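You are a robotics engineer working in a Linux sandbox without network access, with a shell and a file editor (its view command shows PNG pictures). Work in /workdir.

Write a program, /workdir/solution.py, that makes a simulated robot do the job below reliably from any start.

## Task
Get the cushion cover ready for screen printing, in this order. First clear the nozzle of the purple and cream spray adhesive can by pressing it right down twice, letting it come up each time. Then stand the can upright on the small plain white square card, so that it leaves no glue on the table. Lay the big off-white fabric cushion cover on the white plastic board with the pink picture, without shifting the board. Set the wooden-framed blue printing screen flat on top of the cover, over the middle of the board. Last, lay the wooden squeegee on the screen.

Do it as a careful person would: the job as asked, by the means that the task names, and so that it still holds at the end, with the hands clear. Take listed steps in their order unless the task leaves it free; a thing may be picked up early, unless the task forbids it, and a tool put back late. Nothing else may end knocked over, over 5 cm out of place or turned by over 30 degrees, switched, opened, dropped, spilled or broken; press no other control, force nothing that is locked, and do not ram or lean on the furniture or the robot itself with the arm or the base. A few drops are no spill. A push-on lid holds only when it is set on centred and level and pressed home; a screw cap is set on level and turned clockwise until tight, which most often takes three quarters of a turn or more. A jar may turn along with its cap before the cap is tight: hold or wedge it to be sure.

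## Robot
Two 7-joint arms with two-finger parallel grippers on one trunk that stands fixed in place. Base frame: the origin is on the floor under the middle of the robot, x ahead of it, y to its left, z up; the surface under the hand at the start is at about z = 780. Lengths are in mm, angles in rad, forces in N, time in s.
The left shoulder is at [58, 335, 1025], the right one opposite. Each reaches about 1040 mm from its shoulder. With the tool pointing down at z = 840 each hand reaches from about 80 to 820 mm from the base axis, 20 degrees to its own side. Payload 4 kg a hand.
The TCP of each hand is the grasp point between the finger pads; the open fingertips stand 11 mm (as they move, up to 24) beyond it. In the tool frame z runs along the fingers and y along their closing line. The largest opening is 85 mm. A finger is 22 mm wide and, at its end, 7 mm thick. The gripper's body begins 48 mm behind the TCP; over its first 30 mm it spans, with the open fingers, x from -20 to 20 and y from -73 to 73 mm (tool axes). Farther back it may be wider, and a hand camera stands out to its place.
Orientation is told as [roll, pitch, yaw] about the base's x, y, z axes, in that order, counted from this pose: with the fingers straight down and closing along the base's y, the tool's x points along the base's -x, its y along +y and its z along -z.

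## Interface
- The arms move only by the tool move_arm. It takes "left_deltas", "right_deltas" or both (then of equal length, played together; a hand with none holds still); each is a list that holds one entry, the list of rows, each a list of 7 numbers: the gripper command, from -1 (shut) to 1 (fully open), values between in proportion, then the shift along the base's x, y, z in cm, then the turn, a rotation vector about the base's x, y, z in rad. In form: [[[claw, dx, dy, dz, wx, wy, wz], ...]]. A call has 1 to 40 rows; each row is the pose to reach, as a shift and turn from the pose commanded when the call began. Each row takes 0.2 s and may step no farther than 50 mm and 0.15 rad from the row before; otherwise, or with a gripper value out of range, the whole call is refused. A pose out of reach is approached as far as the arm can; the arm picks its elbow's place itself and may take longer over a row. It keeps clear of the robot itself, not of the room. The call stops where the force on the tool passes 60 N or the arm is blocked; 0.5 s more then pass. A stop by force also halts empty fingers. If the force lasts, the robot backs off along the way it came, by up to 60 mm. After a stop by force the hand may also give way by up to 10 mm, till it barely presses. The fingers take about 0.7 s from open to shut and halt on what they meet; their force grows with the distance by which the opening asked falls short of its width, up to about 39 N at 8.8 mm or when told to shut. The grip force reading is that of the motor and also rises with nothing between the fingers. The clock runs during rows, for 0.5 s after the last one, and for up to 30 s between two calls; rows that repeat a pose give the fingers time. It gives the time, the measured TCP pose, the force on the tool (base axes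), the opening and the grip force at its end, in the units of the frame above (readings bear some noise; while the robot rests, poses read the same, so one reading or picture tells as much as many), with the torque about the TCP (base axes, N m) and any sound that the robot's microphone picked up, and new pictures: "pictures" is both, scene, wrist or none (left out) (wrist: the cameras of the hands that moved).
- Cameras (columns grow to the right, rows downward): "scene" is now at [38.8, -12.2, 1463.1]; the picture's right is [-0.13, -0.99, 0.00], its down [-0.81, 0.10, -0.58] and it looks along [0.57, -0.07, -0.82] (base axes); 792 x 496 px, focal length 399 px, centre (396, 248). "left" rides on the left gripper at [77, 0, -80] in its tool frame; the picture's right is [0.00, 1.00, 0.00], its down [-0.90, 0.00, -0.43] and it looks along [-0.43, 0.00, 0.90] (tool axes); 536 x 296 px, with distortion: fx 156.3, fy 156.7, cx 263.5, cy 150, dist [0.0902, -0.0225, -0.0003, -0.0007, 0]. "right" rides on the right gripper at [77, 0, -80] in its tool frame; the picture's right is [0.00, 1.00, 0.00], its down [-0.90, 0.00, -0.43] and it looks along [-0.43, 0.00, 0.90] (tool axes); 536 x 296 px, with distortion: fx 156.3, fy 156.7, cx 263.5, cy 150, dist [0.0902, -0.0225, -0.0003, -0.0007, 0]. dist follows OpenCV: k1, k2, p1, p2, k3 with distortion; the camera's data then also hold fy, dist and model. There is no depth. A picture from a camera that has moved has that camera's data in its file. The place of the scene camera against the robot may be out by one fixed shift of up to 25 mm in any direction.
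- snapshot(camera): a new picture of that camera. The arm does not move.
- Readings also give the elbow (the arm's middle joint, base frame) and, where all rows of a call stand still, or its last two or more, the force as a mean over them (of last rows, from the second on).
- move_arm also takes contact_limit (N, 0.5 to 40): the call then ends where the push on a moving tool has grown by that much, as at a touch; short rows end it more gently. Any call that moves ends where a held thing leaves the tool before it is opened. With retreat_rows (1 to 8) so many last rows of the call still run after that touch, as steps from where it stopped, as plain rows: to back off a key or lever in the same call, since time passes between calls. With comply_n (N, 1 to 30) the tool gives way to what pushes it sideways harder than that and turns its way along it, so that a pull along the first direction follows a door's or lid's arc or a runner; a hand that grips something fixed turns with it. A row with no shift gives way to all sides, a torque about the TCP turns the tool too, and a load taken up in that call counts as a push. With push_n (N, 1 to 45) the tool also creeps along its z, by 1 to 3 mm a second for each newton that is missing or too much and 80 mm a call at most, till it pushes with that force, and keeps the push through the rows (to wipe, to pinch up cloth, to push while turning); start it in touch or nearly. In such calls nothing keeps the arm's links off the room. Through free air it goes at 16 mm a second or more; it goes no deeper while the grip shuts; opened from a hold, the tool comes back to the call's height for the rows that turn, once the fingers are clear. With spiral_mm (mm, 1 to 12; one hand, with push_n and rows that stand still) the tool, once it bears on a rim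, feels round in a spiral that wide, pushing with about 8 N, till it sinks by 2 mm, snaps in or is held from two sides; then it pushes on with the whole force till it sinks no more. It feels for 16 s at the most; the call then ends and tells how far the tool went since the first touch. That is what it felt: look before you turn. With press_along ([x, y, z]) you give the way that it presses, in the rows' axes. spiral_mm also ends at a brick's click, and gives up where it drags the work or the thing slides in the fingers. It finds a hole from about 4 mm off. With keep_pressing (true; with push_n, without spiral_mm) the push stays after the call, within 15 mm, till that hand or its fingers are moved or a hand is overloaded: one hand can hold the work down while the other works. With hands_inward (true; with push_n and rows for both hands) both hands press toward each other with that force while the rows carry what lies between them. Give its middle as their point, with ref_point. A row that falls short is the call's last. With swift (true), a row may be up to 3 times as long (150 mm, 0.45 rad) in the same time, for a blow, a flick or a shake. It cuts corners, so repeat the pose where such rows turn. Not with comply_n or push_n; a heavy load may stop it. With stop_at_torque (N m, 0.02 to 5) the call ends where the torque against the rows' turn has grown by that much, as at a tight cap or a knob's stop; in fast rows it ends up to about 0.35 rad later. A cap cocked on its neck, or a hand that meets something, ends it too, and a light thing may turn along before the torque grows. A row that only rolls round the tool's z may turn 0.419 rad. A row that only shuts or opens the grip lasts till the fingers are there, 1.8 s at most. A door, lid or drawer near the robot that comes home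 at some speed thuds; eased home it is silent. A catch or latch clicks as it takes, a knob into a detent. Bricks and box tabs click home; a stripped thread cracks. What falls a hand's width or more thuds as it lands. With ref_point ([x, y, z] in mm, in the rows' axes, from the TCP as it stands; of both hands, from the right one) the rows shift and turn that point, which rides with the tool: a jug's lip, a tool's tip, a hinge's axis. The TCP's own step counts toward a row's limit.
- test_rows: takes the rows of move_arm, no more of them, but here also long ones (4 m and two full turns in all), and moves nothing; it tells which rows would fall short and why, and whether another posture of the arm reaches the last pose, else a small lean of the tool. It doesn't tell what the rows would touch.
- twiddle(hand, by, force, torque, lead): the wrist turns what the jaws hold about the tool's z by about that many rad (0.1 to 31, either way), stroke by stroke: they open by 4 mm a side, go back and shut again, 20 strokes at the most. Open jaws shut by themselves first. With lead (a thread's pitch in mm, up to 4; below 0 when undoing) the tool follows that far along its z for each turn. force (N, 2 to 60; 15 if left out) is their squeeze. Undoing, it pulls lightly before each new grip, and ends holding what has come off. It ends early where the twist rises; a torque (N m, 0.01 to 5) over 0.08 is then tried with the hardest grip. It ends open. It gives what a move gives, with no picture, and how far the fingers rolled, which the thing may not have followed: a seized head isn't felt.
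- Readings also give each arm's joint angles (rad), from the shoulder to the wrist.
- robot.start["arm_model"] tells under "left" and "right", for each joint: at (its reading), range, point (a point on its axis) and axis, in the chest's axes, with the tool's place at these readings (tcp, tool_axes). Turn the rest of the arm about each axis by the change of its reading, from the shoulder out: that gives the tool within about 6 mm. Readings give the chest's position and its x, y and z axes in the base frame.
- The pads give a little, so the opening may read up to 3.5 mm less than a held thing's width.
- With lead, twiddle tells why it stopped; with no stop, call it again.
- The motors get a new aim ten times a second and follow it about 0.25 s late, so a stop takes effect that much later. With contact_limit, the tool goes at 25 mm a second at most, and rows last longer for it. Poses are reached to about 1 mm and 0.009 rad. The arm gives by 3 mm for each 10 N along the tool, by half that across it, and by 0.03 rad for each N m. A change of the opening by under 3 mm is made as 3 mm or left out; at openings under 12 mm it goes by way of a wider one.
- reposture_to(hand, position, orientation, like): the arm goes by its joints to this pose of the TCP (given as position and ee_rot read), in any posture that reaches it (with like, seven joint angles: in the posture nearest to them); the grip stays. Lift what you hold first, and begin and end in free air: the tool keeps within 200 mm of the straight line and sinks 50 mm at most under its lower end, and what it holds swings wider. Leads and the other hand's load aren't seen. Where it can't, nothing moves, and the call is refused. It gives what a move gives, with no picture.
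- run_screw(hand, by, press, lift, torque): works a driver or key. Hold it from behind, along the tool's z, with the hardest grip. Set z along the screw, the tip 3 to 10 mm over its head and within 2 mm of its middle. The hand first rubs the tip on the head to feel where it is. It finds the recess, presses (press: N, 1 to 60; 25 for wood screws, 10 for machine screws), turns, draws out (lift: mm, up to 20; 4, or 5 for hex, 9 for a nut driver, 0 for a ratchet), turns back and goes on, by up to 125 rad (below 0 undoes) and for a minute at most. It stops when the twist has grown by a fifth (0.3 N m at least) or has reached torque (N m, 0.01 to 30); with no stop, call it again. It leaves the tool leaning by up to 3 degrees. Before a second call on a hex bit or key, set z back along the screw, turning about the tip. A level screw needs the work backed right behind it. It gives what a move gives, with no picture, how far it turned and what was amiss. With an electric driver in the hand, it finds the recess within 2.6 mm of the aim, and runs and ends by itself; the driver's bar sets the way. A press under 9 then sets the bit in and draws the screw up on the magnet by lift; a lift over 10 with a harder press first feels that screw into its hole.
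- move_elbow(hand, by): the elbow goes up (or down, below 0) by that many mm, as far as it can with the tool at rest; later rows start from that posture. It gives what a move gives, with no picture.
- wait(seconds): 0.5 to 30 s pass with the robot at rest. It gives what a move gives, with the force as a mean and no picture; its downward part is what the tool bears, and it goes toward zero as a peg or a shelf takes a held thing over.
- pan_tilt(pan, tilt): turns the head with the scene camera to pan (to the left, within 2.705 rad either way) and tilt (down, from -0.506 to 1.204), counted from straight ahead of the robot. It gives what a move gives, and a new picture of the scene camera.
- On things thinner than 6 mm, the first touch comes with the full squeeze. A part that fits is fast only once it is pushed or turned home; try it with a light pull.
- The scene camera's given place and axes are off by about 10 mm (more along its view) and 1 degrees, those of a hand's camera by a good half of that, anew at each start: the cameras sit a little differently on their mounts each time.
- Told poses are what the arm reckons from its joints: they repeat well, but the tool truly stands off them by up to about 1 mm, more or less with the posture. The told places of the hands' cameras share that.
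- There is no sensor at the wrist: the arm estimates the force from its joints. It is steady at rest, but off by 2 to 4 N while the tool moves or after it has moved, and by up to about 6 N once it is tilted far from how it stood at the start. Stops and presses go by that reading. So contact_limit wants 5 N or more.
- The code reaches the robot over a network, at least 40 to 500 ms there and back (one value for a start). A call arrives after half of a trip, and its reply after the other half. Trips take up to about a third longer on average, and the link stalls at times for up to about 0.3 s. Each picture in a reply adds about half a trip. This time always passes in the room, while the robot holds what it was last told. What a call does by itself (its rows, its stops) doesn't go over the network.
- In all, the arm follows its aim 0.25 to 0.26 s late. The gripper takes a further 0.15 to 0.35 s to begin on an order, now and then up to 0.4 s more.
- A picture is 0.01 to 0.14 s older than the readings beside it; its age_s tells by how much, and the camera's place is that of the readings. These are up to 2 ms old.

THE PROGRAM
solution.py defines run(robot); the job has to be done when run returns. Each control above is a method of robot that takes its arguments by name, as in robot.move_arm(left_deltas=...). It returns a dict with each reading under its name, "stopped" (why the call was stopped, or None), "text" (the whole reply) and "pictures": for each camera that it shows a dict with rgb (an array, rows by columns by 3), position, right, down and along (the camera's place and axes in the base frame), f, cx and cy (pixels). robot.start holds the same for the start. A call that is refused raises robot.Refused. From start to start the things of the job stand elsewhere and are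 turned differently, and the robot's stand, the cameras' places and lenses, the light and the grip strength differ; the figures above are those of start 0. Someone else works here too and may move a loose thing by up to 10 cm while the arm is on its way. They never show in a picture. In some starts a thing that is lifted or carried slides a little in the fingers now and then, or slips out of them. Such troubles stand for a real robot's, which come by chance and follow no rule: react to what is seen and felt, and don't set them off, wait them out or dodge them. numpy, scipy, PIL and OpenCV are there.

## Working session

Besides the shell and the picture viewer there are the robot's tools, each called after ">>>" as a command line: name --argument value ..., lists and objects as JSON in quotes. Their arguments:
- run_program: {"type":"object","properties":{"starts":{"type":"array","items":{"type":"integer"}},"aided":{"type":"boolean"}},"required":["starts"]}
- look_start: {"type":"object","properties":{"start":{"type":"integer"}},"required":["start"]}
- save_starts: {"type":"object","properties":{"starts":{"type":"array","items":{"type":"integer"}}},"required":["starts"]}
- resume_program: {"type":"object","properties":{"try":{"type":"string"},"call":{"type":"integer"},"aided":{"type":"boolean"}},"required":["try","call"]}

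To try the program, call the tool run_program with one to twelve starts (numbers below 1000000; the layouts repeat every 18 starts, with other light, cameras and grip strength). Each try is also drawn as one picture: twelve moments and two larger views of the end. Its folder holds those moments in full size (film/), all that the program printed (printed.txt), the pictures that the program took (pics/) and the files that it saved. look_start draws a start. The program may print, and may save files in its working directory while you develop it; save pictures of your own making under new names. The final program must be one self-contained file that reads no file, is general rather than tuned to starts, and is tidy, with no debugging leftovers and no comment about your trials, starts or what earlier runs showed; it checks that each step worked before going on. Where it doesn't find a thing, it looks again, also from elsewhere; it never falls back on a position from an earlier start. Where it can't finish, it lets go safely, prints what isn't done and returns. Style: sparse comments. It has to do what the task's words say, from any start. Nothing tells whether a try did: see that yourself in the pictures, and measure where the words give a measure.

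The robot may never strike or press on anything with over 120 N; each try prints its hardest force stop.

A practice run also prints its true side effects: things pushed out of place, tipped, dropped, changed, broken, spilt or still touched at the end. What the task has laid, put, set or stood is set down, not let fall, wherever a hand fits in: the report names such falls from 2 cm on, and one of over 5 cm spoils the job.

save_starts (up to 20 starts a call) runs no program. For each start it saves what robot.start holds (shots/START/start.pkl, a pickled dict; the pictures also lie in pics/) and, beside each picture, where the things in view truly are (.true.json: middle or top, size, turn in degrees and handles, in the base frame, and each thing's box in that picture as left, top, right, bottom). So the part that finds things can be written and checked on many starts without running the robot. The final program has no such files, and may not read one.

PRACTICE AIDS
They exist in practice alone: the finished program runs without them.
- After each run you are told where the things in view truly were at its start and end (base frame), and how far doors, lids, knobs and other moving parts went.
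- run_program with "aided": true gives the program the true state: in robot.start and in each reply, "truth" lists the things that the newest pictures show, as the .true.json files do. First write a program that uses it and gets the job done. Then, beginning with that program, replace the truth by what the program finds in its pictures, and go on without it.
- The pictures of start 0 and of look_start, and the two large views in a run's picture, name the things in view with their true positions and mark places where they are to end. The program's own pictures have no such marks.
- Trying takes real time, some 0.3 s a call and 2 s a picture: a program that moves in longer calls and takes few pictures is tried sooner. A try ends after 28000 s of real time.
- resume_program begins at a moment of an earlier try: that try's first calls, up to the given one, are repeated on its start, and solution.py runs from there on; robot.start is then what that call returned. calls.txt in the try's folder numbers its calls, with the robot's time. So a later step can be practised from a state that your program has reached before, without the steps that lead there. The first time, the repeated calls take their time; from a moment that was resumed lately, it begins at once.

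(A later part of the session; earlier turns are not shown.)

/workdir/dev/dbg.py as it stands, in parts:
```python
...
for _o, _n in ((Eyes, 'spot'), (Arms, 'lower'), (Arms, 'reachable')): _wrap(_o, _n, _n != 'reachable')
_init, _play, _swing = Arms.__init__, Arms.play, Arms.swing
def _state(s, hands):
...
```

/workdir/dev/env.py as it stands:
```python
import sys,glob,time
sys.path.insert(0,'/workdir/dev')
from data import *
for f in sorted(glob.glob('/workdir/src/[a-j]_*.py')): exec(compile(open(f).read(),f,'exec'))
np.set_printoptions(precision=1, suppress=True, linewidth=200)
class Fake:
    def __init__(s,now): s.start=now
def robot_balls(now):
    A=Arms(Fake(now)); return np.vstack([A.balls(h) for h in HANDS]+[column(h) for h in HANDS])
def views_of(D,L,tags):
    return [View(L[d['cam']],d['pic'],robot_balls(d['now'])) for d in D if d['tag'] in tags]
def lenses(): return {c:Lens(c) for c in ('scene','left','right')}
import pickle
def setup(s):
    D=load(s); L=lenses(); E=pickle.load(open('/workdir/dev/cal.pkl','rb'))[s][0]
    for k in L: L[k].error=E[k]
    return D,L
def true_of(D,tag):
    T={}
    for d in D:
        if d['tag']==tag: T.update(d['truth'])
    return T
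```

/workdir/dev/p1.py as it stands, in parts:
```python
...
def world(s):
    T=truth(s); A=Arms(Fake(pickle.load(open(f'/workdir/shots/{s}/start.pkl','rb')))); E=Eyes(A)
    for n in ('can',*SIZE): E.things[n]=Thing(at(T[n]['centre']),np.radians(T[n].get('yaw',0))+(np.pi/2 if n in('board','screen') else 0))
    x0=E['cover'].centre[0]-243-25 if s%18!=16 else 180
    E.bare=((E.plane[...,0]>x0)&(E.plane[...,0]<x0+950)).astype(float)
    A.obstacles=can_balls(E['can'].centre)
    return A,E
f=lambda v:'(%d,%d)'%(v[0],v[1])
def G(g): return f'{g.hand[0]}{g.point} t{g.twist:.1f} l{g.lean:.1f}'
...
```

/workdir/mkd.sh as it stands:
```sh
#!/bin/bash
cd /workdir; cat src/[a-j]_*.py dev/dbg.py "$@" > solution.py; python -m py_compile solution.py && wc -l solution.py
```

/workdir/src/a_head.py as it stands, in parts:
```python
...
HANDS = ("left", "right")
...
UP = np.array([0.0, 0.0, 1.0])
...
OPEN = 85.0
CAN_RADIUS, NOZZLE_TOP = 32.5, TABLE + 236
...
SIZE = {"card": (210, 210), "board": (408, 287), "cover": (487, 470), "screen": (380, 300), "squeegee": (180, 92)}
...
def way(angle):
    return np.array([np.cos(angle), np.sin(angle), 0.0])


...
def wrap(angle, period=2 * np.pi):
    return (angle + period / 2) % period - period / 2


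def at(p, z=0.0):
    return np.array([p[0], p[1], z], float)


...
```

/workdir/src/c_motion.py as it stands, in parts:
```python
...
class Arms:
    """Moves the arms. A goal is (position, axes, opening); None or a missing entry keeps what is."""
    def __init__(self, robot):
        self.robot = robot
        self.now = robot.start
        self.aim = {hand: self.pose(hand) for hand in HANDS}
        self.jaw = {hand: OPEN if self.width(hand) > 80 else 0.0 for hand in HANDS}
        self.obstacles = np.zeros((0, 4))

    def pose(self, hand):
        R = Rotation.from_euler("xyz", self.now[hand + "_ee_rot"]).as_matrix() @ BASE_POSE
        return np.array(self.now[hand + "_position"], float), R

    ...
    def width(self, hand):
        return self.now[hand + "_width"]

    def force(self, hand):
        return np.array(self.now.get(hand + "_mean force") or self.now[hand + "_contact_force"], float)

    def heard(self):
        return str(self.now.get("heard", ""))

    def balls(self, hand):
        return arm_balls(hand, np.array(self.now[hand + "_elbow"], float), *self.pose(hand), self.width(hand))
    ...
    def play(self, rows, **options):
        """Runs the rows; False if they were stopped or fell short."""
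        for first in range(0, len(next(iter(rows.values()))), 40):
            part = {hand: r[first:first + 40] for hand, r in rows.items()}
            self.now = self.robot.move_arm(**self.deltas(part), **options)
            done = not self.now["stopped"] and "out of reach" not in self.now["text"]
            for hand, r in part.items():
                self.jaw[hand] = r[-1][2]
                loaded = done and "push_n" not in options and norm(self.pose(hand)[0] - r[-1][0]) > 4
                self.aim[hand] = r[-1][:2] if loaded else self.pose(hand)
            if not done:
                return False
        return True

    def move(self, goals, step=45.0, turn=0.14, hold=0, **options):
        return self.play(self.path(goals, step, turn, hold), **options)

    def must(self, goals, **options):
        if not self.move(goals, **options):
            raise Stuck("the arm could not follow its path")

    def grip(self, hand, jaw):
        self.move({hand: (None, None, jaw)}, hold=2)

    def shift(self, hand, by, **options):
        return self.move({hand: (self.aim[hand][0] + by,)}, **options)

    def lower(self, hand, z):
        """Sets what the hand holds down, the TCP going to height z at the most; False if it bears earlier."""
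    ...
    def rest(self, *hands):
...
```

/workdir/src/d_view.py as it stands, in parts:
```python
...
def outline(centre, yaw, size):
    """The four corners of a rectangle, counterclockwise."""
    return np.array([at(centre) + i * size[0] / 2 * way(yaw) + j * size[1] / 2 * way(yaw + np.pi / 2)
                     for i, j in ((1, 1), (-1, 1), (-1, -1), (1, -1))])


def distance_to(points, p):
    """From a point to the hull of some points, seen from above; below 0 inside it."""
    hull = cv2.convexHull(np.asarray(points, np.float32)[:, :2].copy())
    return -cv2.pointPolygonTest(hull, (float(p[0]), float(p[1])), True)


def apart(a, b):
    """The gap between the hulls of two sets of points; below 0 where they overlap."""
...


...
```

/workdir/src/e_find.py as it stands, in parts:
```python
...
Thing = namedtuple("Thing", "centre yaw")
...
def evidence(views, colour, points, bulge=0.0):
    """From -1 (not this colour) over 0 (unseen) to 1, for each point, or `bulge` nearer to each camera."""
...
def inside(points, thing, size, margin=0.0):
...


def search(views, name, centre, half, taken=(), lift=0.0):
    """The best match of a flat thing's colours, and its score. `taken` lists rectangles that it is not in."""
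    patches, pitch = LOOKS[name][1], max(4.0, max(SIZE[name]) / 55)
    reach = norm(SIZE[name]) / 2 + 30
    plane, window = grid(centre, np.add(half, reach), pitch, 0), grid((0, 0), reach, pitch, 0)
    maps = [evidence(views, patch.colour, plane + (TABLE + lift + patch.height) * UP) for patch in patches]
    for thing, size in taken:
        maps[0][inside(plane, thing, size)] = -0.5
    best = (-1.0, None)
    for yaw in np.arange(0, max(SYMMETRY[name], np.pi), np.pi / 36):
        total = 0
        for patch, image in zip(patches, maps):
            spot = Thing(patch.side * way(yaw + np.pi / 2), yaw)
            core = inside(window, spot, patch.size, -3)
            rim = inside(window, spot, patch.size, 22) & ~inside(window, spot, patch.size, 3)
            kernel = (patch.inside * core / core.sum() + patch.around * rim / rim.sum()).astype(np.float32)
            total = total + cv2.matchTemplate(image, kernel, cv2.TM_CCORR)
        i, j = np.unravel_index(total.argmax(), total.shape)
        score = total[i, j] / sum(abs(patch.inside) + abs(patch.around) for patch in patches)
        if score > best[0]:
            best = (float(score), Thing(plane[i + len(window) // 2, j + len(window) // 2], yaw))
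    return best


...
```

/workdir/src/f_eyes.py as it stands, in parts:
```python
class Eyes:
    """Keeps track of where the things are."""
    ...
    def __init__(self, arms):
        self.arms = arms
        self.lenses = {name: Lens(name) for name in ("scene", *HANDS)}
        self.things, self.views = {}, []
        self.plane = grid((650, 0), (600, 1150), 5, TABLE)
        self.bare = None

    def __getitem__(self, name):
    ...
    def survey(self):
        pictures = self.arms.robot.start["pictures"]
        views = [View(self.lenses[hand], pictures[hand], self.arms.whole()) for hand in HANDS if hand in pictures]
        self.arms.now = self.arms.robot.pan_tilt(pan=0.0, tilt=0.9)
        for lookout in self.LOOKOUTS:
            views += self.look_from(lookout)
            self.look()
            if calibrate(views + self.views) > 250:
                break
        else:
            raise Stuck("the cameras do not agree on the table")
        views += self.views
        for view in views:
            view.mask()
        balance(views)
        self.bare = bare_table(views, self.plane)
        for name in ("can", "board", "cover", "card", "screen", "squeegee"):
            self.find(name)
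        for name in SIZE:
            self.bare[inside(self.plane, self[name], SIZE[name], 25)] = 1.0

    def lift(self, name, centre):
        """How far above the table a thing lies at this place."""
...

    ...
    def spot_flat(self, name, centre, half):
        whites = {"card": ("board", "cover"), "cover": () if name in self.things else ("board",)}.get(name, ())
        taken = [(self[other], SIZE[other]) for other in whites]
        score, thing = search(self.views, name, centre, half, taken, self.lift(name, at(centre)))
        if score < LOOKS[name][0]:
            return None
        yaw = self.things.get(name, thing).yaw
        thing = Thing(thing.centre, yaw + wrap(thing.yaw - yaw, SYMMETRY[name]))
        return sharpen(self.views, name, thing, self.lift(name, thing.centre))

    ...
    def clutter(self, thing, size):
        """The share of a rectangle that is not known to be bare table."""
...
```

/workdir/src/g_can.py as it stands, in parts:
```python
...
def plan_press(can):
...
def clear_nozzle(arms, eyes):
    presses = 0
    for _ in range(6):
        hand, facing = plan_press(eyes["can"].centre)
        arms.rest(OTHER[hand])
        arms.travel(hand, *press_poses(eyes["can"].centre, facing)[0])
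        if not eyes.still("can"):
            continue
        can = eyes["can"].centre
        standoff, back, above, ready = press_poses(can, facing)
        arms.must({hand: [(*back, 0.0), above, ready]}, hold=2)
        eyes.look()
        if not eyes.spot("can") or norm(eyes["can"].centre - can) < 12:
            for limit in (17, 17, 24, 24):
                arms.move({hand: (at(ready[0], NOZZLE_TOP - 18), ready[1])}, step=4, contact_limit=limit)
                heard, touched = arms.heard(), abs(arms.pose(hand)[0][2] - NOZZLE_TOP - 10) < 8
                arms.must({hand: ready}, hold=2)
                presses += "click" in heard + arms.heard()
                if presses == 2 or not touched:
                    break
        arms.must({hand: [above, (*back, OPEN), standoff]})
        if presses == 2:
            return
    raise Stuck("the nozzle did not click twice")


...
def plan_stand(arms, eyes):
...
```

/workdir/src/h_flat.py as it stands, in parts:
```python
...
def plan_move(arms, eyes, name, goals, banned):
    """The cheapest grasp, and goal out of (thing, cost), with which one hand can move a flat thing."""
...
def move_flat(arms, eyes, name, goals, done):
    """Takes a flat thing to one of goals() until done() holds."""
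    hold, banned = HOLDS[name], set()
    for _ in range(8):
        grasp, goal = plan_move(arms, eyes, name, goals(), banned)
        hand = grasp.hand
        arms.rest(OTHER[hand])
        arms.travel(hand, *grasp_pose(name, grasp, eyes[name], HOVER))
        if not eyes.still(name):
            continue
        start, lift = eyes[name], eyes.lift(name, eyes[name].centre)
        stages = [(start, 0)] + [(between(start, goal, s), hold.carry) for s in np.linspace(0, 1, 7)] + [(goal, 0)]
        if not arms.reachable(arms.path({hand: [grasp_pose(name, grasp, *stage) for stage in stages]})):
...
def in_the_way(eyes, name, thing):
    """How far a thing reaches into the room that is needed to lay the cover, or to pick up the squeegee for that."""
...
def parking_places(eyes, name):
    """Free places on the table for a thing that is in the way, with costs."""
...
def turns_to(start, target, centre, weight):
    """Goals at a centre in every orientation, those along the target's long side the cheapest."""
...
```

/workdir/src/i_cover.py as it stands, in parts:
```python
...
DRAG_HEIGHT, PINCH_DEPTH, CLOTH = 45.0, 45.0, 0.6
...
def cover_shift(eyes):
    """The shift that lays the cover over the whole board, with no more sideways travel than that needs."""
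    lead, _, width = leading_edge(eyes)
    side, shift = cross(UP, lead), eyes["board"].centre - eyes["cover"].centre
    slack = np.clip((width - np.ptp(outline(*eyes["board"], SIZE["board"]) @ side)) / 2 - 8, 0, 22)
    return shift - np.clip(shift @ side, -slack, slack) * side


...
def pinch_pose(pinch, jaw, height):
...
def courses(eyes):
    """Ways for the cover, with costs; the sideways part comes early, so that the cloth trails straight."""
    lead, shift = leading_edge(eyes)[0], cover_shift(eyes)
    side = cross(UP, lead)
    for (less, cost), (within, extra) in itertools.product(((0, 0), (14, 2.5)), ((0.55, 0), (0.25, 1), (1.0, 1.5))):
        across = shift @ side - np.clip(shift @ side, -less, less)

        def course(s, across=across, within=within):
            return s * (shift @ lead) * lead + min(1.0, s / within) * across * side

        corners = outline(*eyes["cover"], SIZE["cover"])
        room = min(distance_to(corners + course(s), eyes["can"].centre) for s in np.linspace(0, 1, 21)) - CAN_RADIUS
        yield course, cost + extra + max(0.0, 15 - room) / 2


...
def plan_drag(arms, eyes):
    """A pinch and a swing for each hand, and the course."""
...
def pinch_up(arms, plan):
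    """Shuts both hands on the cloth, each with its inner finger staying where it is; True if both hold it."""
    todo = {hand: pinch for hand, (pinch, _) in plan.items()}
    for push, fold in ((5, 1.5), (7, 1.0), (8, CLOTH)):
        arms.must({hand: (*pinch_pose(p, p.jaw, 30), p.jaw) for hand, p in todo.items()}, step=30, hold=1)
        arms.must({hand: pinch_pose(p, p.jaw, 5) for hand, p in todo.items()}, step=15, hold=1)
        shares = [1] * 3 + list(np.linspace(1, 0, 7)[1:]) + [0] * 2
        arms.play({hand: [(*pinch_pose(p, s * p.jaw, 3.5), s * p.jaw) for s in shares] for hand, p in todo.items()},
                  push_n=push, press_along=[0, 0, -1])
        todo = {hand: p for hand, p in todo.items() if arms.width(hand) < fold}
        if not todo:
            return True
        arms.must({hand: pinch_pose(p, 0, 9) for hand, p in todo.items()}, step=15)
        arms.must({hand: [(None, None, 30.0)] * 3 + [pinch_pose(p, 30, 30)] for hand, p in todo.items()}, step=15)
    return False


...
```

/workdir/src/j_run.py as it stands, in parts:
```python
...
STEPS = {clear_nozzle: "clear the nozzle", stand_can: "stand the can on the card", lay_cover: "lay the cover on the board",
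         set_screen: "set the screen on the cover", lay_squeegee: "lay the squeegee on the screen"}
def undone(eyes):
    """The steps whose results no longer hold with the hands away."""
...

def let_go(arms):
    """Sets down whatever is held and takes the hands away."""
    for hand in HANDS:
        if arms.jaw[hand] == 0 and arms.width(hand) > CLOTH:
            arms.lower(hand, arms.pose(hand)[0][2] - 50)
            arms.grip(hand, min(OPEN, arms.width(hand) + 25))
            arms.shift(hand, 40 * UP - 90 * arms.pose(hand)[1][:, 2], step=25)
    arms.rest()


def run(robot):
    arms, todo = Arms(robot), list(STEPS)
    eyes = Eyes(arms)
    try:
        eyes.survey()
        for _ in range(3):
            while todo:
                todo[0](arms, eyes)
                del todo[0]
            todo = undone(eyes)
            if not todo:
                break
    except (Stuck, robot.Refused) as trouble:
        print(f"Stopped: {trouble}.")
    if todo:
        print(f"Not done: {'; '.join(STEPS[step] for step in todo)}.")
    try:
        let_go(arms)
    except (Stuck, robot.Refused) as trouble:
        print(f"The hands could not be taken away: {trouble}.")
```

View /tmp/m.png

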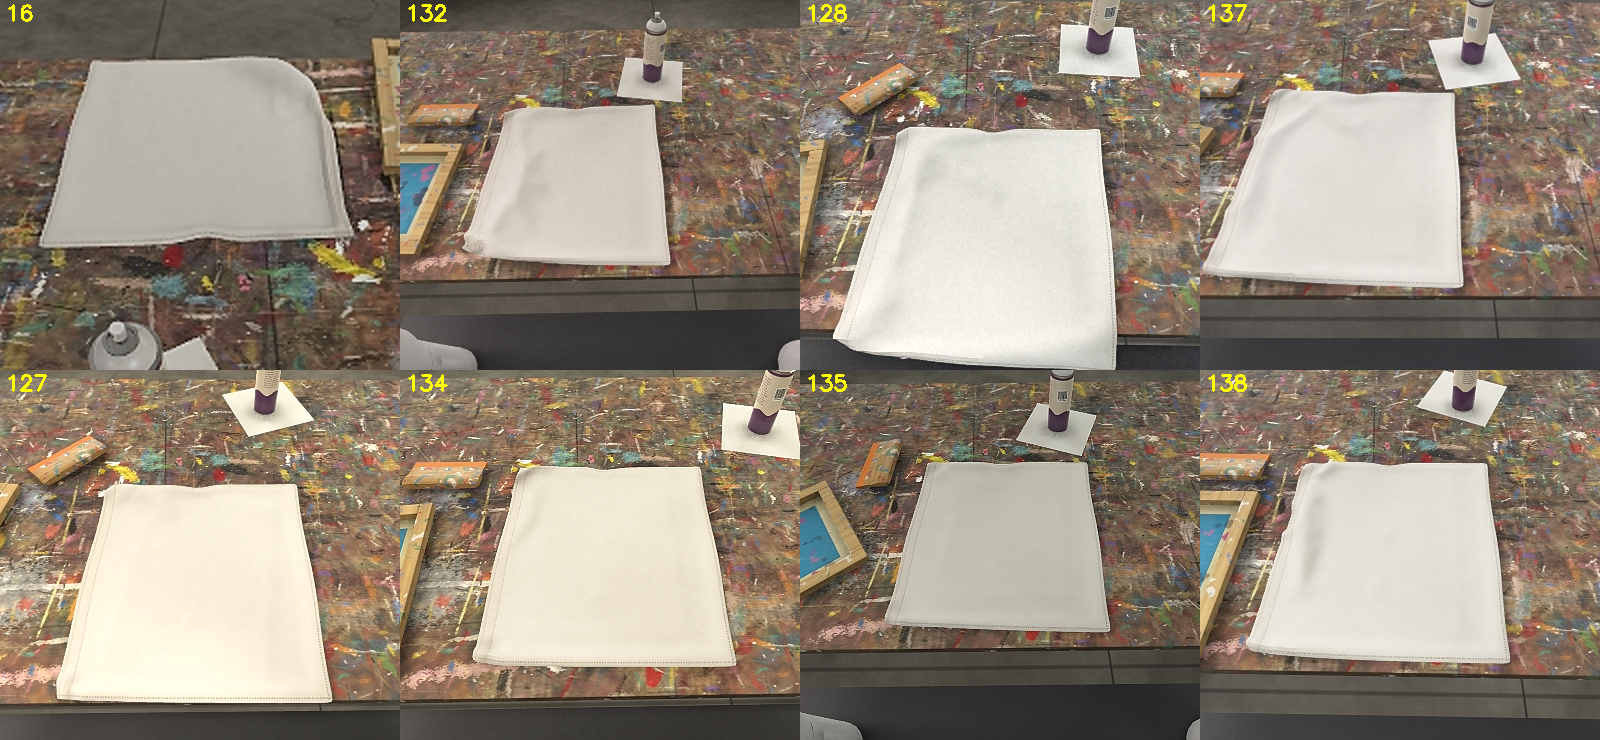

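```bash
cd /workdir && python - <<'E'
def sub(f, a, b):
    s=open(f).read(); assert s.count(a)==1,(f,a,s.count(a)); open(f,'w').write(s.replace(a,b))
sub('src/i_cover.py','''        arms.must({hand: pinch_pose(p, 0, 9) for hand, p in todo.items()}, step=15)''','''        arms.move({hand: pinch_pose(p, 0, 9) for hand, p in todo.items()}, step=15)''')
sub('src/i_cover.py','((5, 1.5), (7, 1.0), (8, CLOTH))','((6.5, 1.5), (7, 1.0), (9, CLOTH))')
sub('src/i_cover.py','/ 2 - 8, 0, 22)','/ 2 - 8, 0, 10)')
sub('src/i_cover.py','((0, 0), (14, 2.5))','((0, 0), (12, 1), (26, 3.5))')
sub('src/h_flat.py','''    for _ in range(8):
        grasp, goal''','''    for _ in range(12):
        grasp, goal''')
sub('src/e_find.py','''def search(views, name, centre, half, taken=(), lift=0.0):
    """The best match of a flat thing's colours, and its score. `taken` lists rectangles that it is not in."""''','''def search(views, name, centre, half, known=(), lift=0.0):
    """The best match of a flat thing's colours, and its score. `known` lists rectangles with a fixed evidence."""''')
sub('src/e_find.py','''    for thing, size in taken:
        maps[0][inside(plane, thing, size)] = -0.5''','''    for thing, size, value in known:
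        maps[0][inside(plane, thing, size)] = value''')
sub('src/f_eyes.py','''        whites = {"card": ("board", "cover"), "cover": () if name in self.things else ("board",)}.get(name, ())
        taken = [(self[other], SIZE[other]) for other in whites]
        score, thing = search(self.views, name, centre, half, taken, self.lift(name, at(centre)))
''','''        others = {"card": {"board": -0.5, "cover": -0.5}, "screen": {"squeegee": 0.0},
                  "cover": {} if "cover" in self.things else {"board": -0.5}}.get(name, {})
        known = [(self[other], SIZE[other], value) for other, value in others.items() if other in self.things]
        score, thing = search(self.views, name, centre, half, known, self.lift(name, at(centre)))
''')
# clicks are counted by the arms
sub('src/c_motion.py','''        self.obstacles = np.zeros((0, 4))
''','''        self.obstacles = np.zeros((0, 4))
        self.clicks = 0
''')
sub('src/c_motion.py','''    def force(self, hand):
        return np.array(self.now.get(hand + "_mean force") or self.now[hand + "_contact_force"], float)

    def heard(self):
        return str(self.now.get("heard", ""))

''','')
sub('src/c_motion.py','''            done = not self.now["stopped"]''','''            self.clicks += "click" in str(self.now.get("heard"))
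            done = not self.now["stopped"]''')
sub('dev/dbg.py','''_init, _play''','''Arms.force = lambda s, h: np.array(s.now.get(h + "_mean force") or s.now[h + "_contact_force"], float)
Arms.heard = lambda s: str(s.now.get("heard", ""))
_init, _play''')
sub('src/g_can.py','''    presses = 0
    for _ in range(6):
        hand''','''    for _ in range(6):
        if arms.clicks >= 2:
            return
        hand''')
sub('src/g_can.py','''                heard, touched = arms.heard(), abs(arms.pose(hand)[0][2] - NOZZLE_TOP - 10) < 8
                arms.must({hand: ready}, hold=2)
                presses += "click" in heard + arms.heard()
                if presses == 2 or not touched:
                    break
        arms.must({hand: [above, (*back, OPEN), standoff]})
        if presses == 2:
            return
''','''                touched = abs(arms.pose(hand)[0][2] - NOZZLE_TOP - 10) < 8
                arms.must({hand: ready}, hold=2)
                if arms.clicks >= 2 or not touched:
                    break
        arms.must({hand: [above, (*back, OPEN), standoff]})
''')
s=open('src/j_run.py').read()
s=s[:s.index('def let_go')]+'''def let_go(arms):
    """Sets down whatever is held and takes the hands away; False if they are not free to go."""
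    try:
        for hand in HANDS:
            if arms.jaw[hand] == 0 and arms.width(hand) > CLOTH:
                arms.lower(hand, arms.pose(hand)[0][2] - 50)
                arms.grip(hand, min(OPEN, arms.width(hand) + 25))
            if arms.pose(hand)[0][2] < NOZZLE_TOP - 30:
                arms.shift(hand, 40 * UP - 90 * arms.pose(hand)[1][:, 2], step=25)
        arms.rest()
    except (Stuck, arms.robot.Refused) as trouble:
        print(f"The hands could not be taken away: {trouble}.")
        return False
    return True


def run(robot):
    arms, todo = Arms(robot), list(STEPS)
    eyes = Eyes(arms)
    for _ in range(4):
        try:
            if not eyes.ready:
                eyes.survey()
            while todo:
                todo[0](arms, eyes)
                del todo[0]
            todo = undone(eyes)
        except (Stuck, robot.Refused) as trouble:
            print(f"Trouble: {trouble}.")
        if not let_go(arms) or not todo:
            break
    if todo:
        print(f"Not done: {'; '.join(STEPS[step] for step in todo)}.")
'''
open('src/j_run.py','w').write(s)
sub('src/f_eyes.py','''        self.bare = None
''','''        self.bare, self.ready = None, False
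''')
sub('src/f_eyes.py','''SIZE[name], 25)] = 1.0
''','''SIZE[name], 25)] = 1.0
        self.ready = True
''')
E
./mkd.sh; export OMP_NUM_THREADS=1; python dev/p1.py 0 1 2 3 4 5 6 7 8 9 10 11 12 13 14 15 16 17 2>&1 | sed -E 's/press.*\| (l:)/\1/' | cut -c1-250
```

```text
1491 solution.py
0 10s l:(211,203) o45 j69 t-45 l0.7>0.0@0 | r:(-211,203) o135 j69 t45 l-0.4>0.2@120 | off (7,0) (-13,104) 8s | scr l(0, -135) t3.1 l0.0 turn 80 mis 0 | sq l(0, 10) t3.1 l0.0 turn 4
1 6s l:(211,203) o45 j69 t-45 l0.4>0.0@0 | r:(-211,203) o135 j69 t45 l-0.4>0.3@120 | off (10,0) (-12,103) 6s | scr l(0, 135) t3.1 l0.0 turn 0 mis 0 | sq l(0, 10) t3.1 l0.0 turn -7
2 17s l:(211,203) o45 j69 t-45 l0.4>0.0@0 | r:(-211,203) o135 j69 t45 l-0.2>0.5@150 | off (10,0) (-35,106) 15s | scr l(0, 135) t3.1 l0.0 turn -95 mis 0 | sq l(0, 10) t3.1 l0.0 turn 3
3 16s l:(211,203) o45 j69 t-45 l0.7>0.0@0 | r:(-211,203) o135 j69 t45 l-0.5>0.3@120 | off (7,0) (-32,126) 15s | scr l(0, 135) t3.1 l0.0 turn -40 mis 0 | sq l(0, 10) t3.1 l0.0 turn -1
4 23s l:(211,203) o45 j69 t-45 l0.2>0.0@0 | r:(-211,203) o135 j69 t45 l0.0>0.7@150 | off (10,0) (-41,121) 21s | scr l(0, 135) t3.1 l0.0 turn -118 mis -15 | sq l(0, 10) t3.1 l0.0 turn -1
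5 12s l:(211,203) o45 j69 t-45 l0.5>0.0@0 | r:(-211,203) o135 j69 t45 l-0.4>0.2@90 | off (-5,0) (0,99) 11s | scr l(0, -135) t3.1 l-0.2 turn 109 mis 0 | sq l(0, 10) t3.1 l0.0 turn -4
6 9s l:(211,203) o45 j69 t-45 l0.4>0.2@30 | r:(-211,203) o135 j69 t45 l-0.2>0.5@90 | off (-10,0) (1,112) 8s | scr l(0, 135) t0.0 l0.0 turn 91 mis 0 | sq l(0, 10) t3.1 l0.0 turn 0
7 17s l:(211,203) o45 j69 t-45 l0.4>0.2@30 | r:(-211,203) o135 j69 t45 l-0.2>0.5@90 | off (-10,0) (1,112) 16s | scr l(0, -135) t0.0 l0.0 turn -115 mis 0 | sq l(0, 10) t3.1 l-0.2 turn 0
8 15s l:(-211,203) o135 j69 t45 l-0.4>0.3@150 | r:(211,203) o45 j69 t-45 l0.0>0.5@60 | off (-10,0) (17,107) 14s | scr l(0, 135) t0.0 l0.0 turn 10 mis 15 | sq l(0, 10) t3.1 l0.0 turn 1
9 15s l:(211,203) o45 j69 t-45 l0.5>0.2@-30 | r:(-211,203) o135 j69 t45 l-0.2>0.3@150 | off (-10,0) (16,102) 14s | scr l(0, 135) t3.1 l0.0 turn 50 mis 0 | sq l(0, 10) t0.0 l0.2 turn -2
10 30s l:(211,203) o45 j69 t-45 l0.4>0.0@0 | r:(-211,203) o135 j69 t45 l-0.2>0.7@150 | off (10,0) (-39,115) 29s | scr l(0, 135) t3.1 l0.0 turn 4 mis 0 | sq l(0, 10) t3.1 l0.0 turn 4
11 17s l:(211,203) o45 j69 t-45 l0.4>0.2@30 | r:(-211,203) o135 j69 t45 l-0.2>0.5@90 | off (-10,0) (1,112) 15s | scr l(0, -135) t0.0 l0.0 turn 14 mis -0 | sq l(0, 10) t3.1 l-0.2 turn -0
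12 15s l:(211,203) o45 j69 t-45 l0.5>0.2@-0 | r:(-211,203) o135 j69 t45 l-0.2>0.3@120 | off (-10,0) (1,112) 13s | scr l(0, 135) t3.1 l0.0 turn 0 mis 0 | sq l(0, 10) t0.0 l0.0 turn 0
13 11s l:(211,203) o45 j69 t-45 l0.5>0.2@30 | r:(-211,203) o135 j69 t45 l0.0>0.5@90 | off (-10,0) (1,112) 10s | scr l(0, 135) t0.0 l0.0 turn 67 mis -15 | sq l(0, 10) t3.1 l-0.4 turn 0
14 9s l:(211,203) o45 j69 t-45 l0.2>0.0@0 | r:(-211,203) o135 j69 t45 l0.0>0.7@150 | off (10,0) (-30,122) 9s | scr l(0, 135) t3.1 l0.0 turn 0 mis 0 | sq l(0, 10) t3.1 l0.0 turn 0
15 10s l:(211,203) o45 j69 t-45 l0.7>0.0@0 | r:(-211,203) o135 j69 t45 l-0.5>0.2@120 | off (10,0) (-28,112) 9s | scr l(0, 135) t3.1 l0.0 turn -104 mis 0 | sq l(0, 10) t3.1 l0.0 turn -1
16 8s l:(93,-190) o-90 j59 t0 l0.7>1.2@-30 | r:(-205,-203) o-45 j51 t45 l0.9>0.3@30 | off (-10,0) (12,-98) 7s | scr r(0, 135) t3.1 l0.8 turn 5 mis 0 | sq l(0, 10) t0.0 l0.8 turn 48
17 6s l:(211,203) o45 j69 t-45 l0.4>0.0@0 | r:(-211,203) o135 j69 t45 l-0.4>0.3@120 | off (10,0) (-8,105) 5s | scr l(0, -135) t0.0 l0.0 turn -88 mis 0 | sq l(0, 10) t3.1 l0.0 turn 6
```

```bash
cd /workdir && cat > dev/p2.py <<'E'
"""Planners on layouts with one thing moved by up to 10 cm."""
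__name__='x'
exec(open('/workdir/dev/p1.py').read())
def shape(E,n): return outline(*E[n],SIZE.get(n,(65,65)))
def moved(seed):
    rng=np.random.default_rng(seed); s=seed%18; A,E=world(s)
    x0=E.plane[...,0][E.bare>0].min()
    for _ in range(200):
        n=rng.choice(['can','card','cover','board','screen','squeegee']); old=E[n]
        d=rng.uniform(50,100)*way(rng.uniform(0,7)); E[n]=Thing(old.centre+d,old.yaw+rng.normal()*0.12*(n!='can'))
        if all(apart(shape(E,n),shape(E,m))>5 for m in E.things if m!=n) and x0+30<E[n].centre[0]-SIZE.get(n,(65,65))[1]/2+30 and E[n].centre[0]+SIZE.get(n,(65,65))[1]/2<x0+950: return A,E,f'{n}{f(d)} r{np.degrees(E[n].yaw-old.yaw):.0f}'
        E[n]=old
def trial(A,E):
    o=[]
    try:
        h,a=plan_press(E['can'].centre)
        h,a,off,b=plan_stand(A,E)
        E['can']=Thing(E['card'].centre+off,0)
        for _ in range(3):
          for n in ('screen','squeegee'):
            if in_the_way(E,n,E[n])>0:
                g,goal=plan_move(A,E,n,parking_places(E,n),set()); o.append(f'park {n[:3]} {f(goal.centre-E[n].centre)} c{E.clutter(goal,SIZE[n]):.2f}'); E[n]=goal
        plan,course=plan_drag(A,E)
        room=min(distance_to(shape(E,'cover')+course(s),E['can'].centre) for s in np.linspace(0,1,21))-CAN_RADIUS
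        o.append(' '.join(f'{h[0]}{f(p.point-E["cover"].centre)}j{p.jaw:.0f}' for h,(p,sw) in plan.items())+f' off {f(E["cover"].centre+course(1)-E["board"].centre)} room {room:.0f}')
        E['cover']=Thing(E['cover'].centre+course(1),0)
        g,goal=plan_move(A,E,'screen',turns_to(E['screen'],E['board'],E['board'].centre,5),set()); o.append(f'scr {G(g)} mis {np.degrees(wrap(goal.yaw-E["board"].yaw,np.pi)):.0f}'); E['screen']=goal
        g,goal=plan_move(A,E,'squeegee',turns_to(E['squeegee'],E['screen'],E['screen'].centre,0),set())
    except Stuck as e: o.append('STUCK '+str(e))
    return o
if sys.argv[0].endswith('p2.py'):
  seeds=range(int(sys.argv[1]),int(sys.argv[2])) if sys.argv[1]!='-' else map(int,sys.argv[2:])
  for seed in seeds:
    A,E,what=moved(seed); t=time.process_time(); o=trial(A,E)
    print(seed,f'L{seed%18}',what,f'{time.process_time()-t:.0f}s',' | '.join(o),flush=True)
E
export OMP_NUM_THREADS=1; nohup python dev/p2.py 0 144 > /tmp/p2.txt 2>&1 &
sleep 45; cat /tmp/p2.txt
```

```text
0 L0 squeegee(60,17) r1 8s park scr (65,112) c0.00 | park squ (-27,101) c0.00 | l(211,203)j69 r(-211,203)j69 off (7,0) room 217 | scr l(0, -135) t3.1 l0.0 mis 0
1 L1 board(-64,11) r-4 13s park squ (77,20) c0.00 | l(211,203)j69 r(-211,203)j69 off (8,0) room 248 | scr l(0, 135) t3.1 l0.0 mis 0
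2 L2 squeegee(54,-35) r-17 11s park scr (0,80) c0.00 | park squ (28,7) c0.00 | l(211,203)j69 r(-211,203)j69 off (10,0) room 178 | scr l(0, 135) t3.1 l0.0 mis 0
3 L3 screen(48,-38) r-4 10s park scr (27,47) c0.00 | park squ (91,91) c0.00 | l(211,203)j69 r(-211,203)j69 off (7,0) room 278 | scr l(0, 135) t3.1 l0.0 mis 0
```

>>> run_program --starts '[133,216,219,220,221,226,229,230,232,250,224,231]'

```text
start 133: the program ran to its end; ended at 370 s after 195 calls; force stops 0; side effects: none; picture: runs/015_start133/film.png
truly, at the start (base frame, mm): spray nozzle middle [768.0, 181.0, 1009.0], slid to -0.0 (shut 0.0, open 3.0); spray adhesive can middle [768.0, 181.0, 888.0], turned 19.0 degrees; test card middle [943.0, 56.0, 781.0], turned -1.0 degrees; calico cushion cover middle [483.0, -314.0, 781.0], its own corners [[726.0, -553.0, 782.0], [727.0, -83.0, 781.0], [241.0, -83.0, 782.0], [239.0, -550.0, 782.0]], 100% lying open; plastic board middle [496.0, 134.0, 781.0], turned 90.0 degrees; printing screen middle [378.0, 553.0, 791.0], turned 25.0 degrees; squeegee middle [690.0, 394.0, 791.0], turned 90.0 degrees
truly, at the end (base frame, mm): spray nozzle middle [944.0, 59.0, 1010.0], slid to -0.0 (shut 0.0, open 3.0); spray adhesive can middle [944.0, 59.0, 890.0], turned 31.0 degrees; test card middle [943.0, 56.0, 781.0], turned -1.0 degrees; calico cushion cover middle [491.0, 137.0, 783.0], its own corners [[738.0, -94.0, 783.0], [718.0, 364.0, 781.0], [279.0, 353.0, 791.0], [250.0, -100.0, 783.0]], 98% lying open; printing screen middle [496.0, 133.0, 795.0], turned -90.0 degrees; squeegee middle [499.0, 135.0, 796.0], turned 150.0 degrees; masking tape roll middle [493.0, -629.0, 803.0], turned 110.0 degrees
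truly, parts that move: spray nozzle slides from 0 (shut) to 3 (open) mm: -0 at the start, -0 to -0 on the way, -0 at the end

start 216: the program ran to its end; ended at 354 s after 189 calls; force stops 0; side effects: none; picture: runs/015_start216/film.png
truly, at the start (base frame, mm): spray nozzle middle [784.0, 55.0, 1009.0], slid to -0.0 (shut 0.0, open 3.0); spray adhesive can middle [784.0, 55.0, 888.0], turned -113.0 degrees; test card middle [983.0, -60.0, 781.0], turned 106.0 degrees; calico cushion cover middle [483.0, -464.0, 781.0], its own corners [[726.0, -703.0, 782.0], [727.0, -233.0, 781.0], [240.0, -233.0, 782.0], [239.0, -700.0, 782.0]], 100% lying open; plastic board middle [446.0, -48.0, 781.0], turned -101.0 degrees; printing screen middle [399.0, 346.0, 791.0], turned -1.0 degrees; squeegee middle [690.0, 244.0, 791.0], turned 90.0 degrees
truly, at the end (base frame, mm): spray nozzle middle [960.0, -73.0, 1010.0], slid to -0.0 (shut 0.0, open 3.0); spray adhesive can middle [960.0, -73.0, 890.0], turned -125.0 degrees; test card middle [983.0, -60.0, 781.0], turned 106.0 degrees; calico cushion cover middle [455.0, -40.0, 782.0], its own corners [[699.0, -278.0, 782.0], [691.0, 171.0, 783.0], [221.0, 182.0, 782.0], [212.0, -276.0, 783.0]], 100% lying open; printing screen middle [446.0, -49.0, 795.0], turned 79.0 degrees; squeegee middle [448.0, -48.0, 796.0], turned 94.0 degrees
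truly, parts that move: spray nozzle slides from 0 (shut) to 3 (open) mm: -0 at the start, -0 to -0 on the way, -0 at the end

start 219: the program ran to its end; ended at 288 s after 188 calls; force stops 0; side effects: none; picture: runs/015_start219/film.png
truly, at the start (base frame, mm): spray nozzle middle [750.0, 95.0, 1009.0], slid to -0.0 (shut 0.0, open 3.0); spray adhesive can middle [750.0, 95.0, 888.0], turned -80.0 degrees; test card middle [993.0, -157.0, 781.0], turned -12.0 degrees; calico cushion cover middle [433.0, -514.0, 781.0], its own corners [[676.0, -753.0, 782.0], [677.0, -283.0, 781.0], [190.0, -283.0, 782.0], [189.0, -750.0, 782.0]], 100% lying open; plastic board middle [353.0, -7.0, 781.0], turned 149.0 degrees; printing screen middle [374.0, 494.0, 791.0], turned -171.0 degrees; squeegee middle [640.0, 194.0, 791.0], turned 90.0 degrees
truly, at the end (base frame, mm): spray nozzle middle [969.0, -168.0, 1010.0], slid to -0.0 (shut 0.0, open 3.0); spray adhesive can middle [969.0, -168.0, 890.0], turned -103.0 degrees; test card middle [993.0, -157.0, 781.0], turned -12.0 degrees; calico cushion cover middle [359.0, 5.0, 781.0], its own corners [[599.0, -236.0, 781.0], [597.0, 222.0, 781.0], [155.0, 230.0, 741.0], [124.0, -221.0, 745.0]], 99% lying open; plastic board middle [353.0, -7.0, 781.0], turned 149.0 degrees; printing screen middle [352.0, -5.0, 795.0], turned 149.0 degrees; squeegee middle [355.0, -8.0, 796.0], turned 89.0 degrees
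truly, parts that move: spray nozzle slides from 0 (shut) to 3 (open) mm: -0 at the start, -0 to -0 on the way, -0 at the end

start 220: the program ran to its end; ended at 325 s after 183 calls; force stops 0; side effects: cover is still touched; picture: runs/015_start220/film.png
truly, at the start (base frame, mm): spray nozzle middle [797.0, 188.0, 1009.0], slid to -0.0 (shut 0.0, open 3.0); spray adhesive can middle [797.0, 188.0, 888.0], turned -154.0 degrees; test card middle [805.0, -9.0, 781.0], turned -82.0 degrees; calico cushion cover middle [433.0, -314.0, 781.0], its own corners [[676.0, -553.0, 782.0], [677.0, -83.0, 781.0], [190.0, -83.0, 782.0], [189.0, -550.0, 782.0]], 100% lying open; plastic board middle [331.0, 171.0, 781.0], turned -91.0 degrees; printing screen middle [306.0, 647.0, 791.0], turned -168.0 degrees; squeegee middle [640.0, 394.0, 791.0], turned 90.0 degrees
truly, at the end (base frame, mm): spray nozzle middle [807.0, -10.0, 1010.0], slid to -0.0 (shut 0.0, open 3.0); spray adhesive can middle [807.0, -10.0, 890.0], turned -167.0 degrees; test card middle [805.0, -9.0, 781.0], turned -83.0 degrees; calico cushion cover middle [339.0, 176.0, 781.0], its own corners [[580.0, -64.0, 782.0], [574.0, 397.0, 792.0], [126.0, 397.0, 741.0], [106.0, -49.0, 741.0]], 100% lying open; printing screen middle [332.0, 172.0, 795.0], turned 148.0 degrees; squeegee middle [336.0, 170.0, 796.0], turned 88.0 degrees; masking tape roll middle [443.0, -629.0, 803.0], turned 110.0 degrees
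truly, parts that move: spray nozzle slides from 0 (shut) to 3 (open) mm: -0 at the start, -0 to -0 on the way, -0 at the end

start 221: the program ran to its end; ended at 286 s after 171 calls; force stops 0; side effects: none; picture: runs/015_start221/film.png
truly, at the start (base frame, mm): spray nozzle middle [874.0, 157.0, 1009.0], slid to -0.0 (shut 0.0, open 3.0); spray adhesive can middle [874.0, 157.0, 888.0], turned 114.0 degrees; test card middle [987.0, -42.0, 781.0], turned -118.0 degrees; calico cushion cover middle [483.0, -414.0, 781.0], its own corners [[726.0, -653.0, 782.0], [727.0, -183.0, 781.0], [240.0, -183.0, 782.0], [239.0, -650.0, 782.0]], 100% lying open; plastic board middle [488.0, -16.0, 781.0], turned -94.0 degrees; printing screen middle [400.0, 568.0, 791.0], turned -23.0 degrees; squeegee middle [690.0, 294.0, 791.0], turned 90.0 degrees
truly, at the end (base frame, mm): spray nozzle middle [952.0, -61.0, 1010.0], slid to -0.0 (shut 0.0, open 3.0); spray adhesive can middle [952.0, -61.0, 890.0], turned 100.0 degrees; test card middle [987.0, -42.0, 781.0], turned -118.0 degrees; calico cushion cover middle [482.0, -8.0, 782.0], its own corners [[725.0, -247.0, 782.0], [720.0, 208.0, 781.0], [250.0, 218.0, 790.0], [238.0, -243.0, 782.0]], 100% lying open; printing screen middle [489.0, -15.0, 795.0], turned -94.0 degrees; squeegee middle [490.0, -18.0, 796.0], turned 87.0 degrees; masking tape roll middle [493.0, -729.0, 803.0], turned 110.0 degrees
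truly, parts that move: spray nozzle slides from 0 (shut) to 3 (open) mm: -0 at the start, -0 to -0 on the way, -0 at the end

start 226: the program ran to its end; ended at 318 s after 199 calls; force stops 0; side effects: cover is still touched; picture: runs/015_start226/film.png
truly, at the start (base frame, mm): spray nozzle middle [920.0, 75.0, 1009.0], slid to -0.0 (shut 0.0, open 3.0); spray adhesive can middle [920.0, 75.0, 888.0], turned 165.0 degrees; test card middle [698.0, -25.0, 781.0], turned 0.0 degrees; calico cushion cover middle [433.0, -364.0, 781.0], its own corners [[676.0, -603.0, 782.0], [677.0, -133.0, 781.0], [190.0, -133.0, 781.0], [189.0, -600.0, 782.0]], 100% lying open; plastic board middle [336.0, 96.0, 781.0], turned 94.0 degrees; printing screen middle [396.0, 434.0, 791.0], turned 90.0 degrees; squeegee middle [640.0, 344.0, 791.0], turned 90.0 degrees
truly, at the end (base frame, mm): spray nozzle middle [740.0, -27.0, 1010.0], slid to -0.0 (shut 0.0, open 3.0); spray adhesive can middle [740.0, -27.0, 890.0], turned 154.0 degrees; test card middle [698.0, -25.0, 781.0], turned -1.0 degrees; calico cushion cover middle [339.0, 102.0, 781.0], its own corners [[579.0, -139.0, 782.0], [576.0, 324.0, 791.0], [123.0, 327.0, 741.0], [107.0, -123.0, 741.0]], 99% lying open; printing screen middle [337.0, 97.0, 795.0], turned 94.0 degrees; squeegee middle [337.0, 97.0, 796.0], turned 95.0 degrees; masking tape roll middle [443.0, -679.0, 803.0], turned 110.0 degrees
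truly, parts that move: spray nozzle slides from 0 (shut) to 3 (open) mm: -0 at the start, -0 to -0 on the way, -0 at the end

start 229: the program ran to its end; ended at 320 s after 192 calls; force stops 0; side effects: none; picture: runs/015_start229/film.png
truly, at the start (base frame, mm): spray nozzle middle [803.0, 121.0, 1009.0], slid to -0.0 (shut 0.0, open 3.0); spray adhesive can middle [803.0, 121.0, 888.0], turned 5.0 degrees; test card middle [1007.0, -10.0, 781.0], turned -156.0 degrees; calico cushion cover middle [533.0, -314.0, 781.0], its own corners [[776.0, -553.0, 782.0], [777.0, -83.0, 781.0], [290.0, -83.0, 782.0], [289.0, -550.0, 782.0]], 100% lying open; plastic board middle [546.0, 134.0, 781.0], turned 90.0 degrees; printing screen middle [467.0, 519.0, 791.0], turned -172.0 degrees; squeegee middle [740.0, 394.0, 791.0], turned 90.0 degrees
truly, at the end (base frame, mm): spray nozzle middle [973.0, -30.0, 1010.0], slid to -0.0 (shut 0.0, open 3.0); spray adhesive can middle [973.0, -30.0, 890.0], turned -8.0 degrees; test card middle [1007.0, -10.0, 781.0], turned -156.0 degrees; calico cushion cover middle [538.0, 139.0, 782.0], its own corners [[783.0, -96.0, 783.0], [772.0, 360.0, 781.0], [308.0, 363.0, 794.0], [296.0, -98.0, 783.0]], 100% lying open; printing screen middle [545.0, 133.0, 795.0], turned -105.0 degrees; squeegee middle [548.0, 133.0, 796.0], turned 91.0 degrees; masking tape roll middle [543.0, -629.0, 803.0], turned 110.0 degrees
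truly, parts that move: spray nozzle slides from 0 (shut) to 3 (open) mm: -0 at the start, -0 to -0 on the way, -0 at the end

start 230: the program ran to its end; ended at 325 s after 200 calls; force stops 0; side effects: none; picture: runs/015_start230/film.png
truly, at the start (base frame, mm): spray adhesive can middle [938.0, 134.0, 888.0], turned -154.0 degrees; test card middle [919.0, -56.0, 781.0], turned -68.0 degrees; calico cushion cover middle [433.0, -314.0, 781.0], its own corners [[676.0, -553.0, 782.0], [677.0, -83.0, 781.0], [191.0, -83.0, 782.0], [189.0, -550.0, 782.0]], 100% lying open; plastic board middle [356.0, 177.0, 781.0], turned -90.0 degrees; printing screen middle [464.0, 663.0, 791.0], turned 90.0 degrees; squeegee middle [640.0, 394.0, 791.0], turned 90.0 degrees; masking tape roll middle [443.0, -629.0, 803.0], turned 110.0 degrees
truly, at the end (base frame, mm): spray nozzle middle [909.0, -49.0, 1010.0], slid to -0.0 (shut 0.0, open 3.0); spray adhesive can middle [909.0, -49.0, 890.0], turned -166.0 degrees; test card middle [919.0, -56.0, 781.0], turned -68.0 degrees; calico cushion cover middle [363.0, 185.0, 781.0], its own corners [[604.0, -55.0, 781.0], [601.0, 411.0, 783.0], [147.0, 412.0, 752.0], [133.0, -43.0, 745.0]], 98% lying open; printing screen middle [357.0, 177.0, 795.0], turned 90.0 degrees; squeegee middle [358.0, 177.0, 796.0], turned 90.0 degrees; masking tape roll middle [443.0, -629.0, 803.0], turned 110.0 degrees
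truly, parts that move: spray nozzle slides from 0 (shut) to 3 (open) mm: -0 at the start, -0 to -0 on the way, -0 at the end

start 232: the program ran to its end; ended at 281 s after 184 calls; force stops 0; side effects: none; picture: runs/015_start232/film.png
truly, at the start (base frame, mm): spray nozzle middle [561.0, -107.0, 1009.0], slid to -0.0 (shut 0.0, open 3.0); spray adhesive can middle [561.0, -107.0, 888.0], turned -6.0 degrees; test card middle [328.0, 132.0, 781.0], turned 29.0 degrees; calico cushion cover middle [867.0, 514.0, 781.0], its own corners [[624.0, 753.0, 782.0], [623.0, 283.0, 781.0], [1110.0, 283.0, 782.0], [1111.0, 750.0, 782.0]], 100% lying open; plastic board middle [905.0, 121.0, 781.0], turned 92.0 degrees; printing screen middle [947.0, -326.0, 791.0], turned 88.0 degrees; squeegee middle [660.0, -194.0, 791.0], turned -90.0 degrees
truly, at the end (base frame, mm): spray nozzle middle [329.0, 132.0, 1010.0], slid to -0.0 (shut 0.0, open 3.0); spray adhesive can middle [329.0, 132.0, 890.0], turned -36.0 degrees; test card middle [328.0, 132.0, 781.0], turned 29.0 degrees; calico cushion cover middle [884.0, 123.0, 783.0], its own corners [[632.0, 349.0, 784.0], [667.0, -120.0, 781.0], [1116.0, -101.0, 781.0], [1119.0, 365.0, 784.0]], 97% lying open; printing screen middle [906.0, 122.0, 795.0], turned 92.0 degrees; squeegee middle [904.0, 119.0, 796.0], turned 16.0 degrees
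truly, parts that move: spray nozzle slides from 0 (shut) to 3 (open) mm: -0 at the start, -0 to -0 on the way, -0 at the end

start 250: the program ran to its end; ended at 354 s after 200 calls; force stops 0; side effects: squeegee was let fall 3 cm into its place; picture: runs/015_start250/film.png
truly, at the start (base frame, mm): spray nozzle middle [561.0, -107.0, 1009.0], slid to -0.0 (shut 0.0, open 3.0); spray adhesive can middle [561.0, -107.0, 888.0], turned -6.0 degrees; test card middle [328.0, 132.0, 781.0], turned 29.0 degrees; calico cushion cover middle [867.0, 514.0, 781.0], its own corners [[624.0, 753.0, 782.0], [623.0, 283.0, 781.0], [1110.0, 283.0, 782.0], [1111.0, 750.0, 782.0]], 100% lying open; plastic board middle [905.0, 121.0, 781.0], turned 92.0 degrees; printing screen middle [947.0, -326.0, 791.0], turned 88.0 degrees; squeegee middle [660.0, -194.0, 791.0], turned -90.0 degrees
truly, at the end (base frame, mm): spray nozzle middle [328.0, 132.0, 1010.0], slid to -0.0 (shut 0.0, open 3.0); spray adhesive can middle [328.0, 132.0, 890.0], turned -41.0 degrees; test card middle [328.0, 132.0, 781.0], turned 29.0 degrees; calico cushion cover middle [889.0, 106.0, 783.0], its own corners [[650.0, 345.0, 781.0], [653.0, -122.0, 786.0], [1096.0, -58.0, 781.0], [1137.0, 335.0, 782.0]], 96% lying open; printing screen middle [909.0, 122.0, 795.0], turned 92.0 degrees; squeegee middle [905.0, 106.0, 796.0], turned 14.0 degrees
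truly, parts that move: spray nozzle slides from 0 (shut) to 3 (open) mm: -0 at the start, -0 to -0 on the way, -0 at the end

start 224: the program ran to its end; ended at 313 s after 170 calls; force stops 0; side effects: none; picture: runs/015_start224/film.png
truly, at the start (base frame, mm): spray nozzle middle [751.0, 1.0, 1009.0], slid to -0.0 (shut 0.0, open 3.0); spray adhesive can middle [751.0, 1.0, 888.0], turned 90.0 degrees; test card middle [850.0, -409.0, 781.0], turned -12.0 degrees; calico cushion cover middle [433.0, -414.0, 781.0], its own corners [[676.0, -653.0, 782.0], [677.0, -183.0, 781.0], [190.0, -183.0, 782.0], [189.0, -650.0, 782.0]], 100% lying open; plastic board middle [481.0, 14.0, 781.0], turned 91.0 degrees; printing screen middle [371.0, 547.0, 791.0], turned -84.0 degrees; squeegee middle [640.0, 294.0, 791.0], turned 90.0 degrees
truly, at the end (base frame, mm): spray nozzle middle [850.0, -407.0, 1010.0], slid to -0.0 (shut 0.0, open 3.0); spray adhesive can middle [850.0, -407.0, 890.0], turned 59.0 degrees; test card middle [850.0, -409.0, 781.0], turned -12.0 degrees; calico cushion cover middle [476.0, 24.0, 783.0], its own corners [[725.0, -208.0, 782.0], [707.0, 254.0, 789.0], [252.0, 238.0, 785.0], [238.0, -216.0, 781.0]], 100% lying open; printing screen middle [482.0, 13.0, 795.0], turned -73.0 degrees; squeegee middle [485.0, 12.0, 796.0], turned 92.0 degrees
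truly, parts that move: spray nozzle slides from 0 (shut) to 3 (open) mm: -0 at the start, -0 to -0 on the way, -0 at the end

start 231: the program ran to its end; ended at 367 s after 259 calls; force stops 0; side effects: none; picture: runs/015_start231/film.png
truly, at the start (base frame, mm): spray nozzle middle [776.0, -62.0, 1009.0], slid to -0.0 (shut 0.0, open 3.0); spray adhesive can middle [776.0, -62.0, 888.0], turned 99.0 degrees; test card middle [1009.0, -262.0, 781.0], turned -86.0 degrees; calico cushion cover middle [433.0, -514.0, 781.0], its own corners [[676.0, -753.0, 782.0], [677.0, -283.0, 781.0], [190.0, -283.0, 782.0], [189.0, -750.0, 782.0]], 100% lying open; plastic board middle [361.0, -64.0, 781.0], turned -90.0 degrees; printing screen middle [346.0, 371.0, 791.0], turned -166.0 degrees; squeegee middle [640.0, 194.0, 791.0], turned 90.0 degrees
truly, at the end (base frame, mm): spray nozzle middle [978.0, -256.0, 1010.0], slid to -0.0 (shut 0.0, open 3.0); spray adhesive can middle [978.0, -256.0, 890.0], turned 86.0 degrees; test card middle [1009.0, -262.0, 781.0], turned -86.0 degrees; calico cushion cover middle [372.0, -54.0, 782.0], its own corners [[613.0, -293.0, 781.0], [599.0, 172.0, 781.0], [151.0, 176.0, 762.0], [135.0, -284.0, 754.0]], 99% lying open; printing screen middle [366.0, -63.0, 795.0], turned 89.0 degrees; squeegee middle [379.0, -66.0, 796.0], turned 90.0 degrees
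truly, parts that move: spray nozzle slides from 0 (shut) to 3 (open) mm: -0 at the start, -0 to -0 on the way, -0 at the end
```

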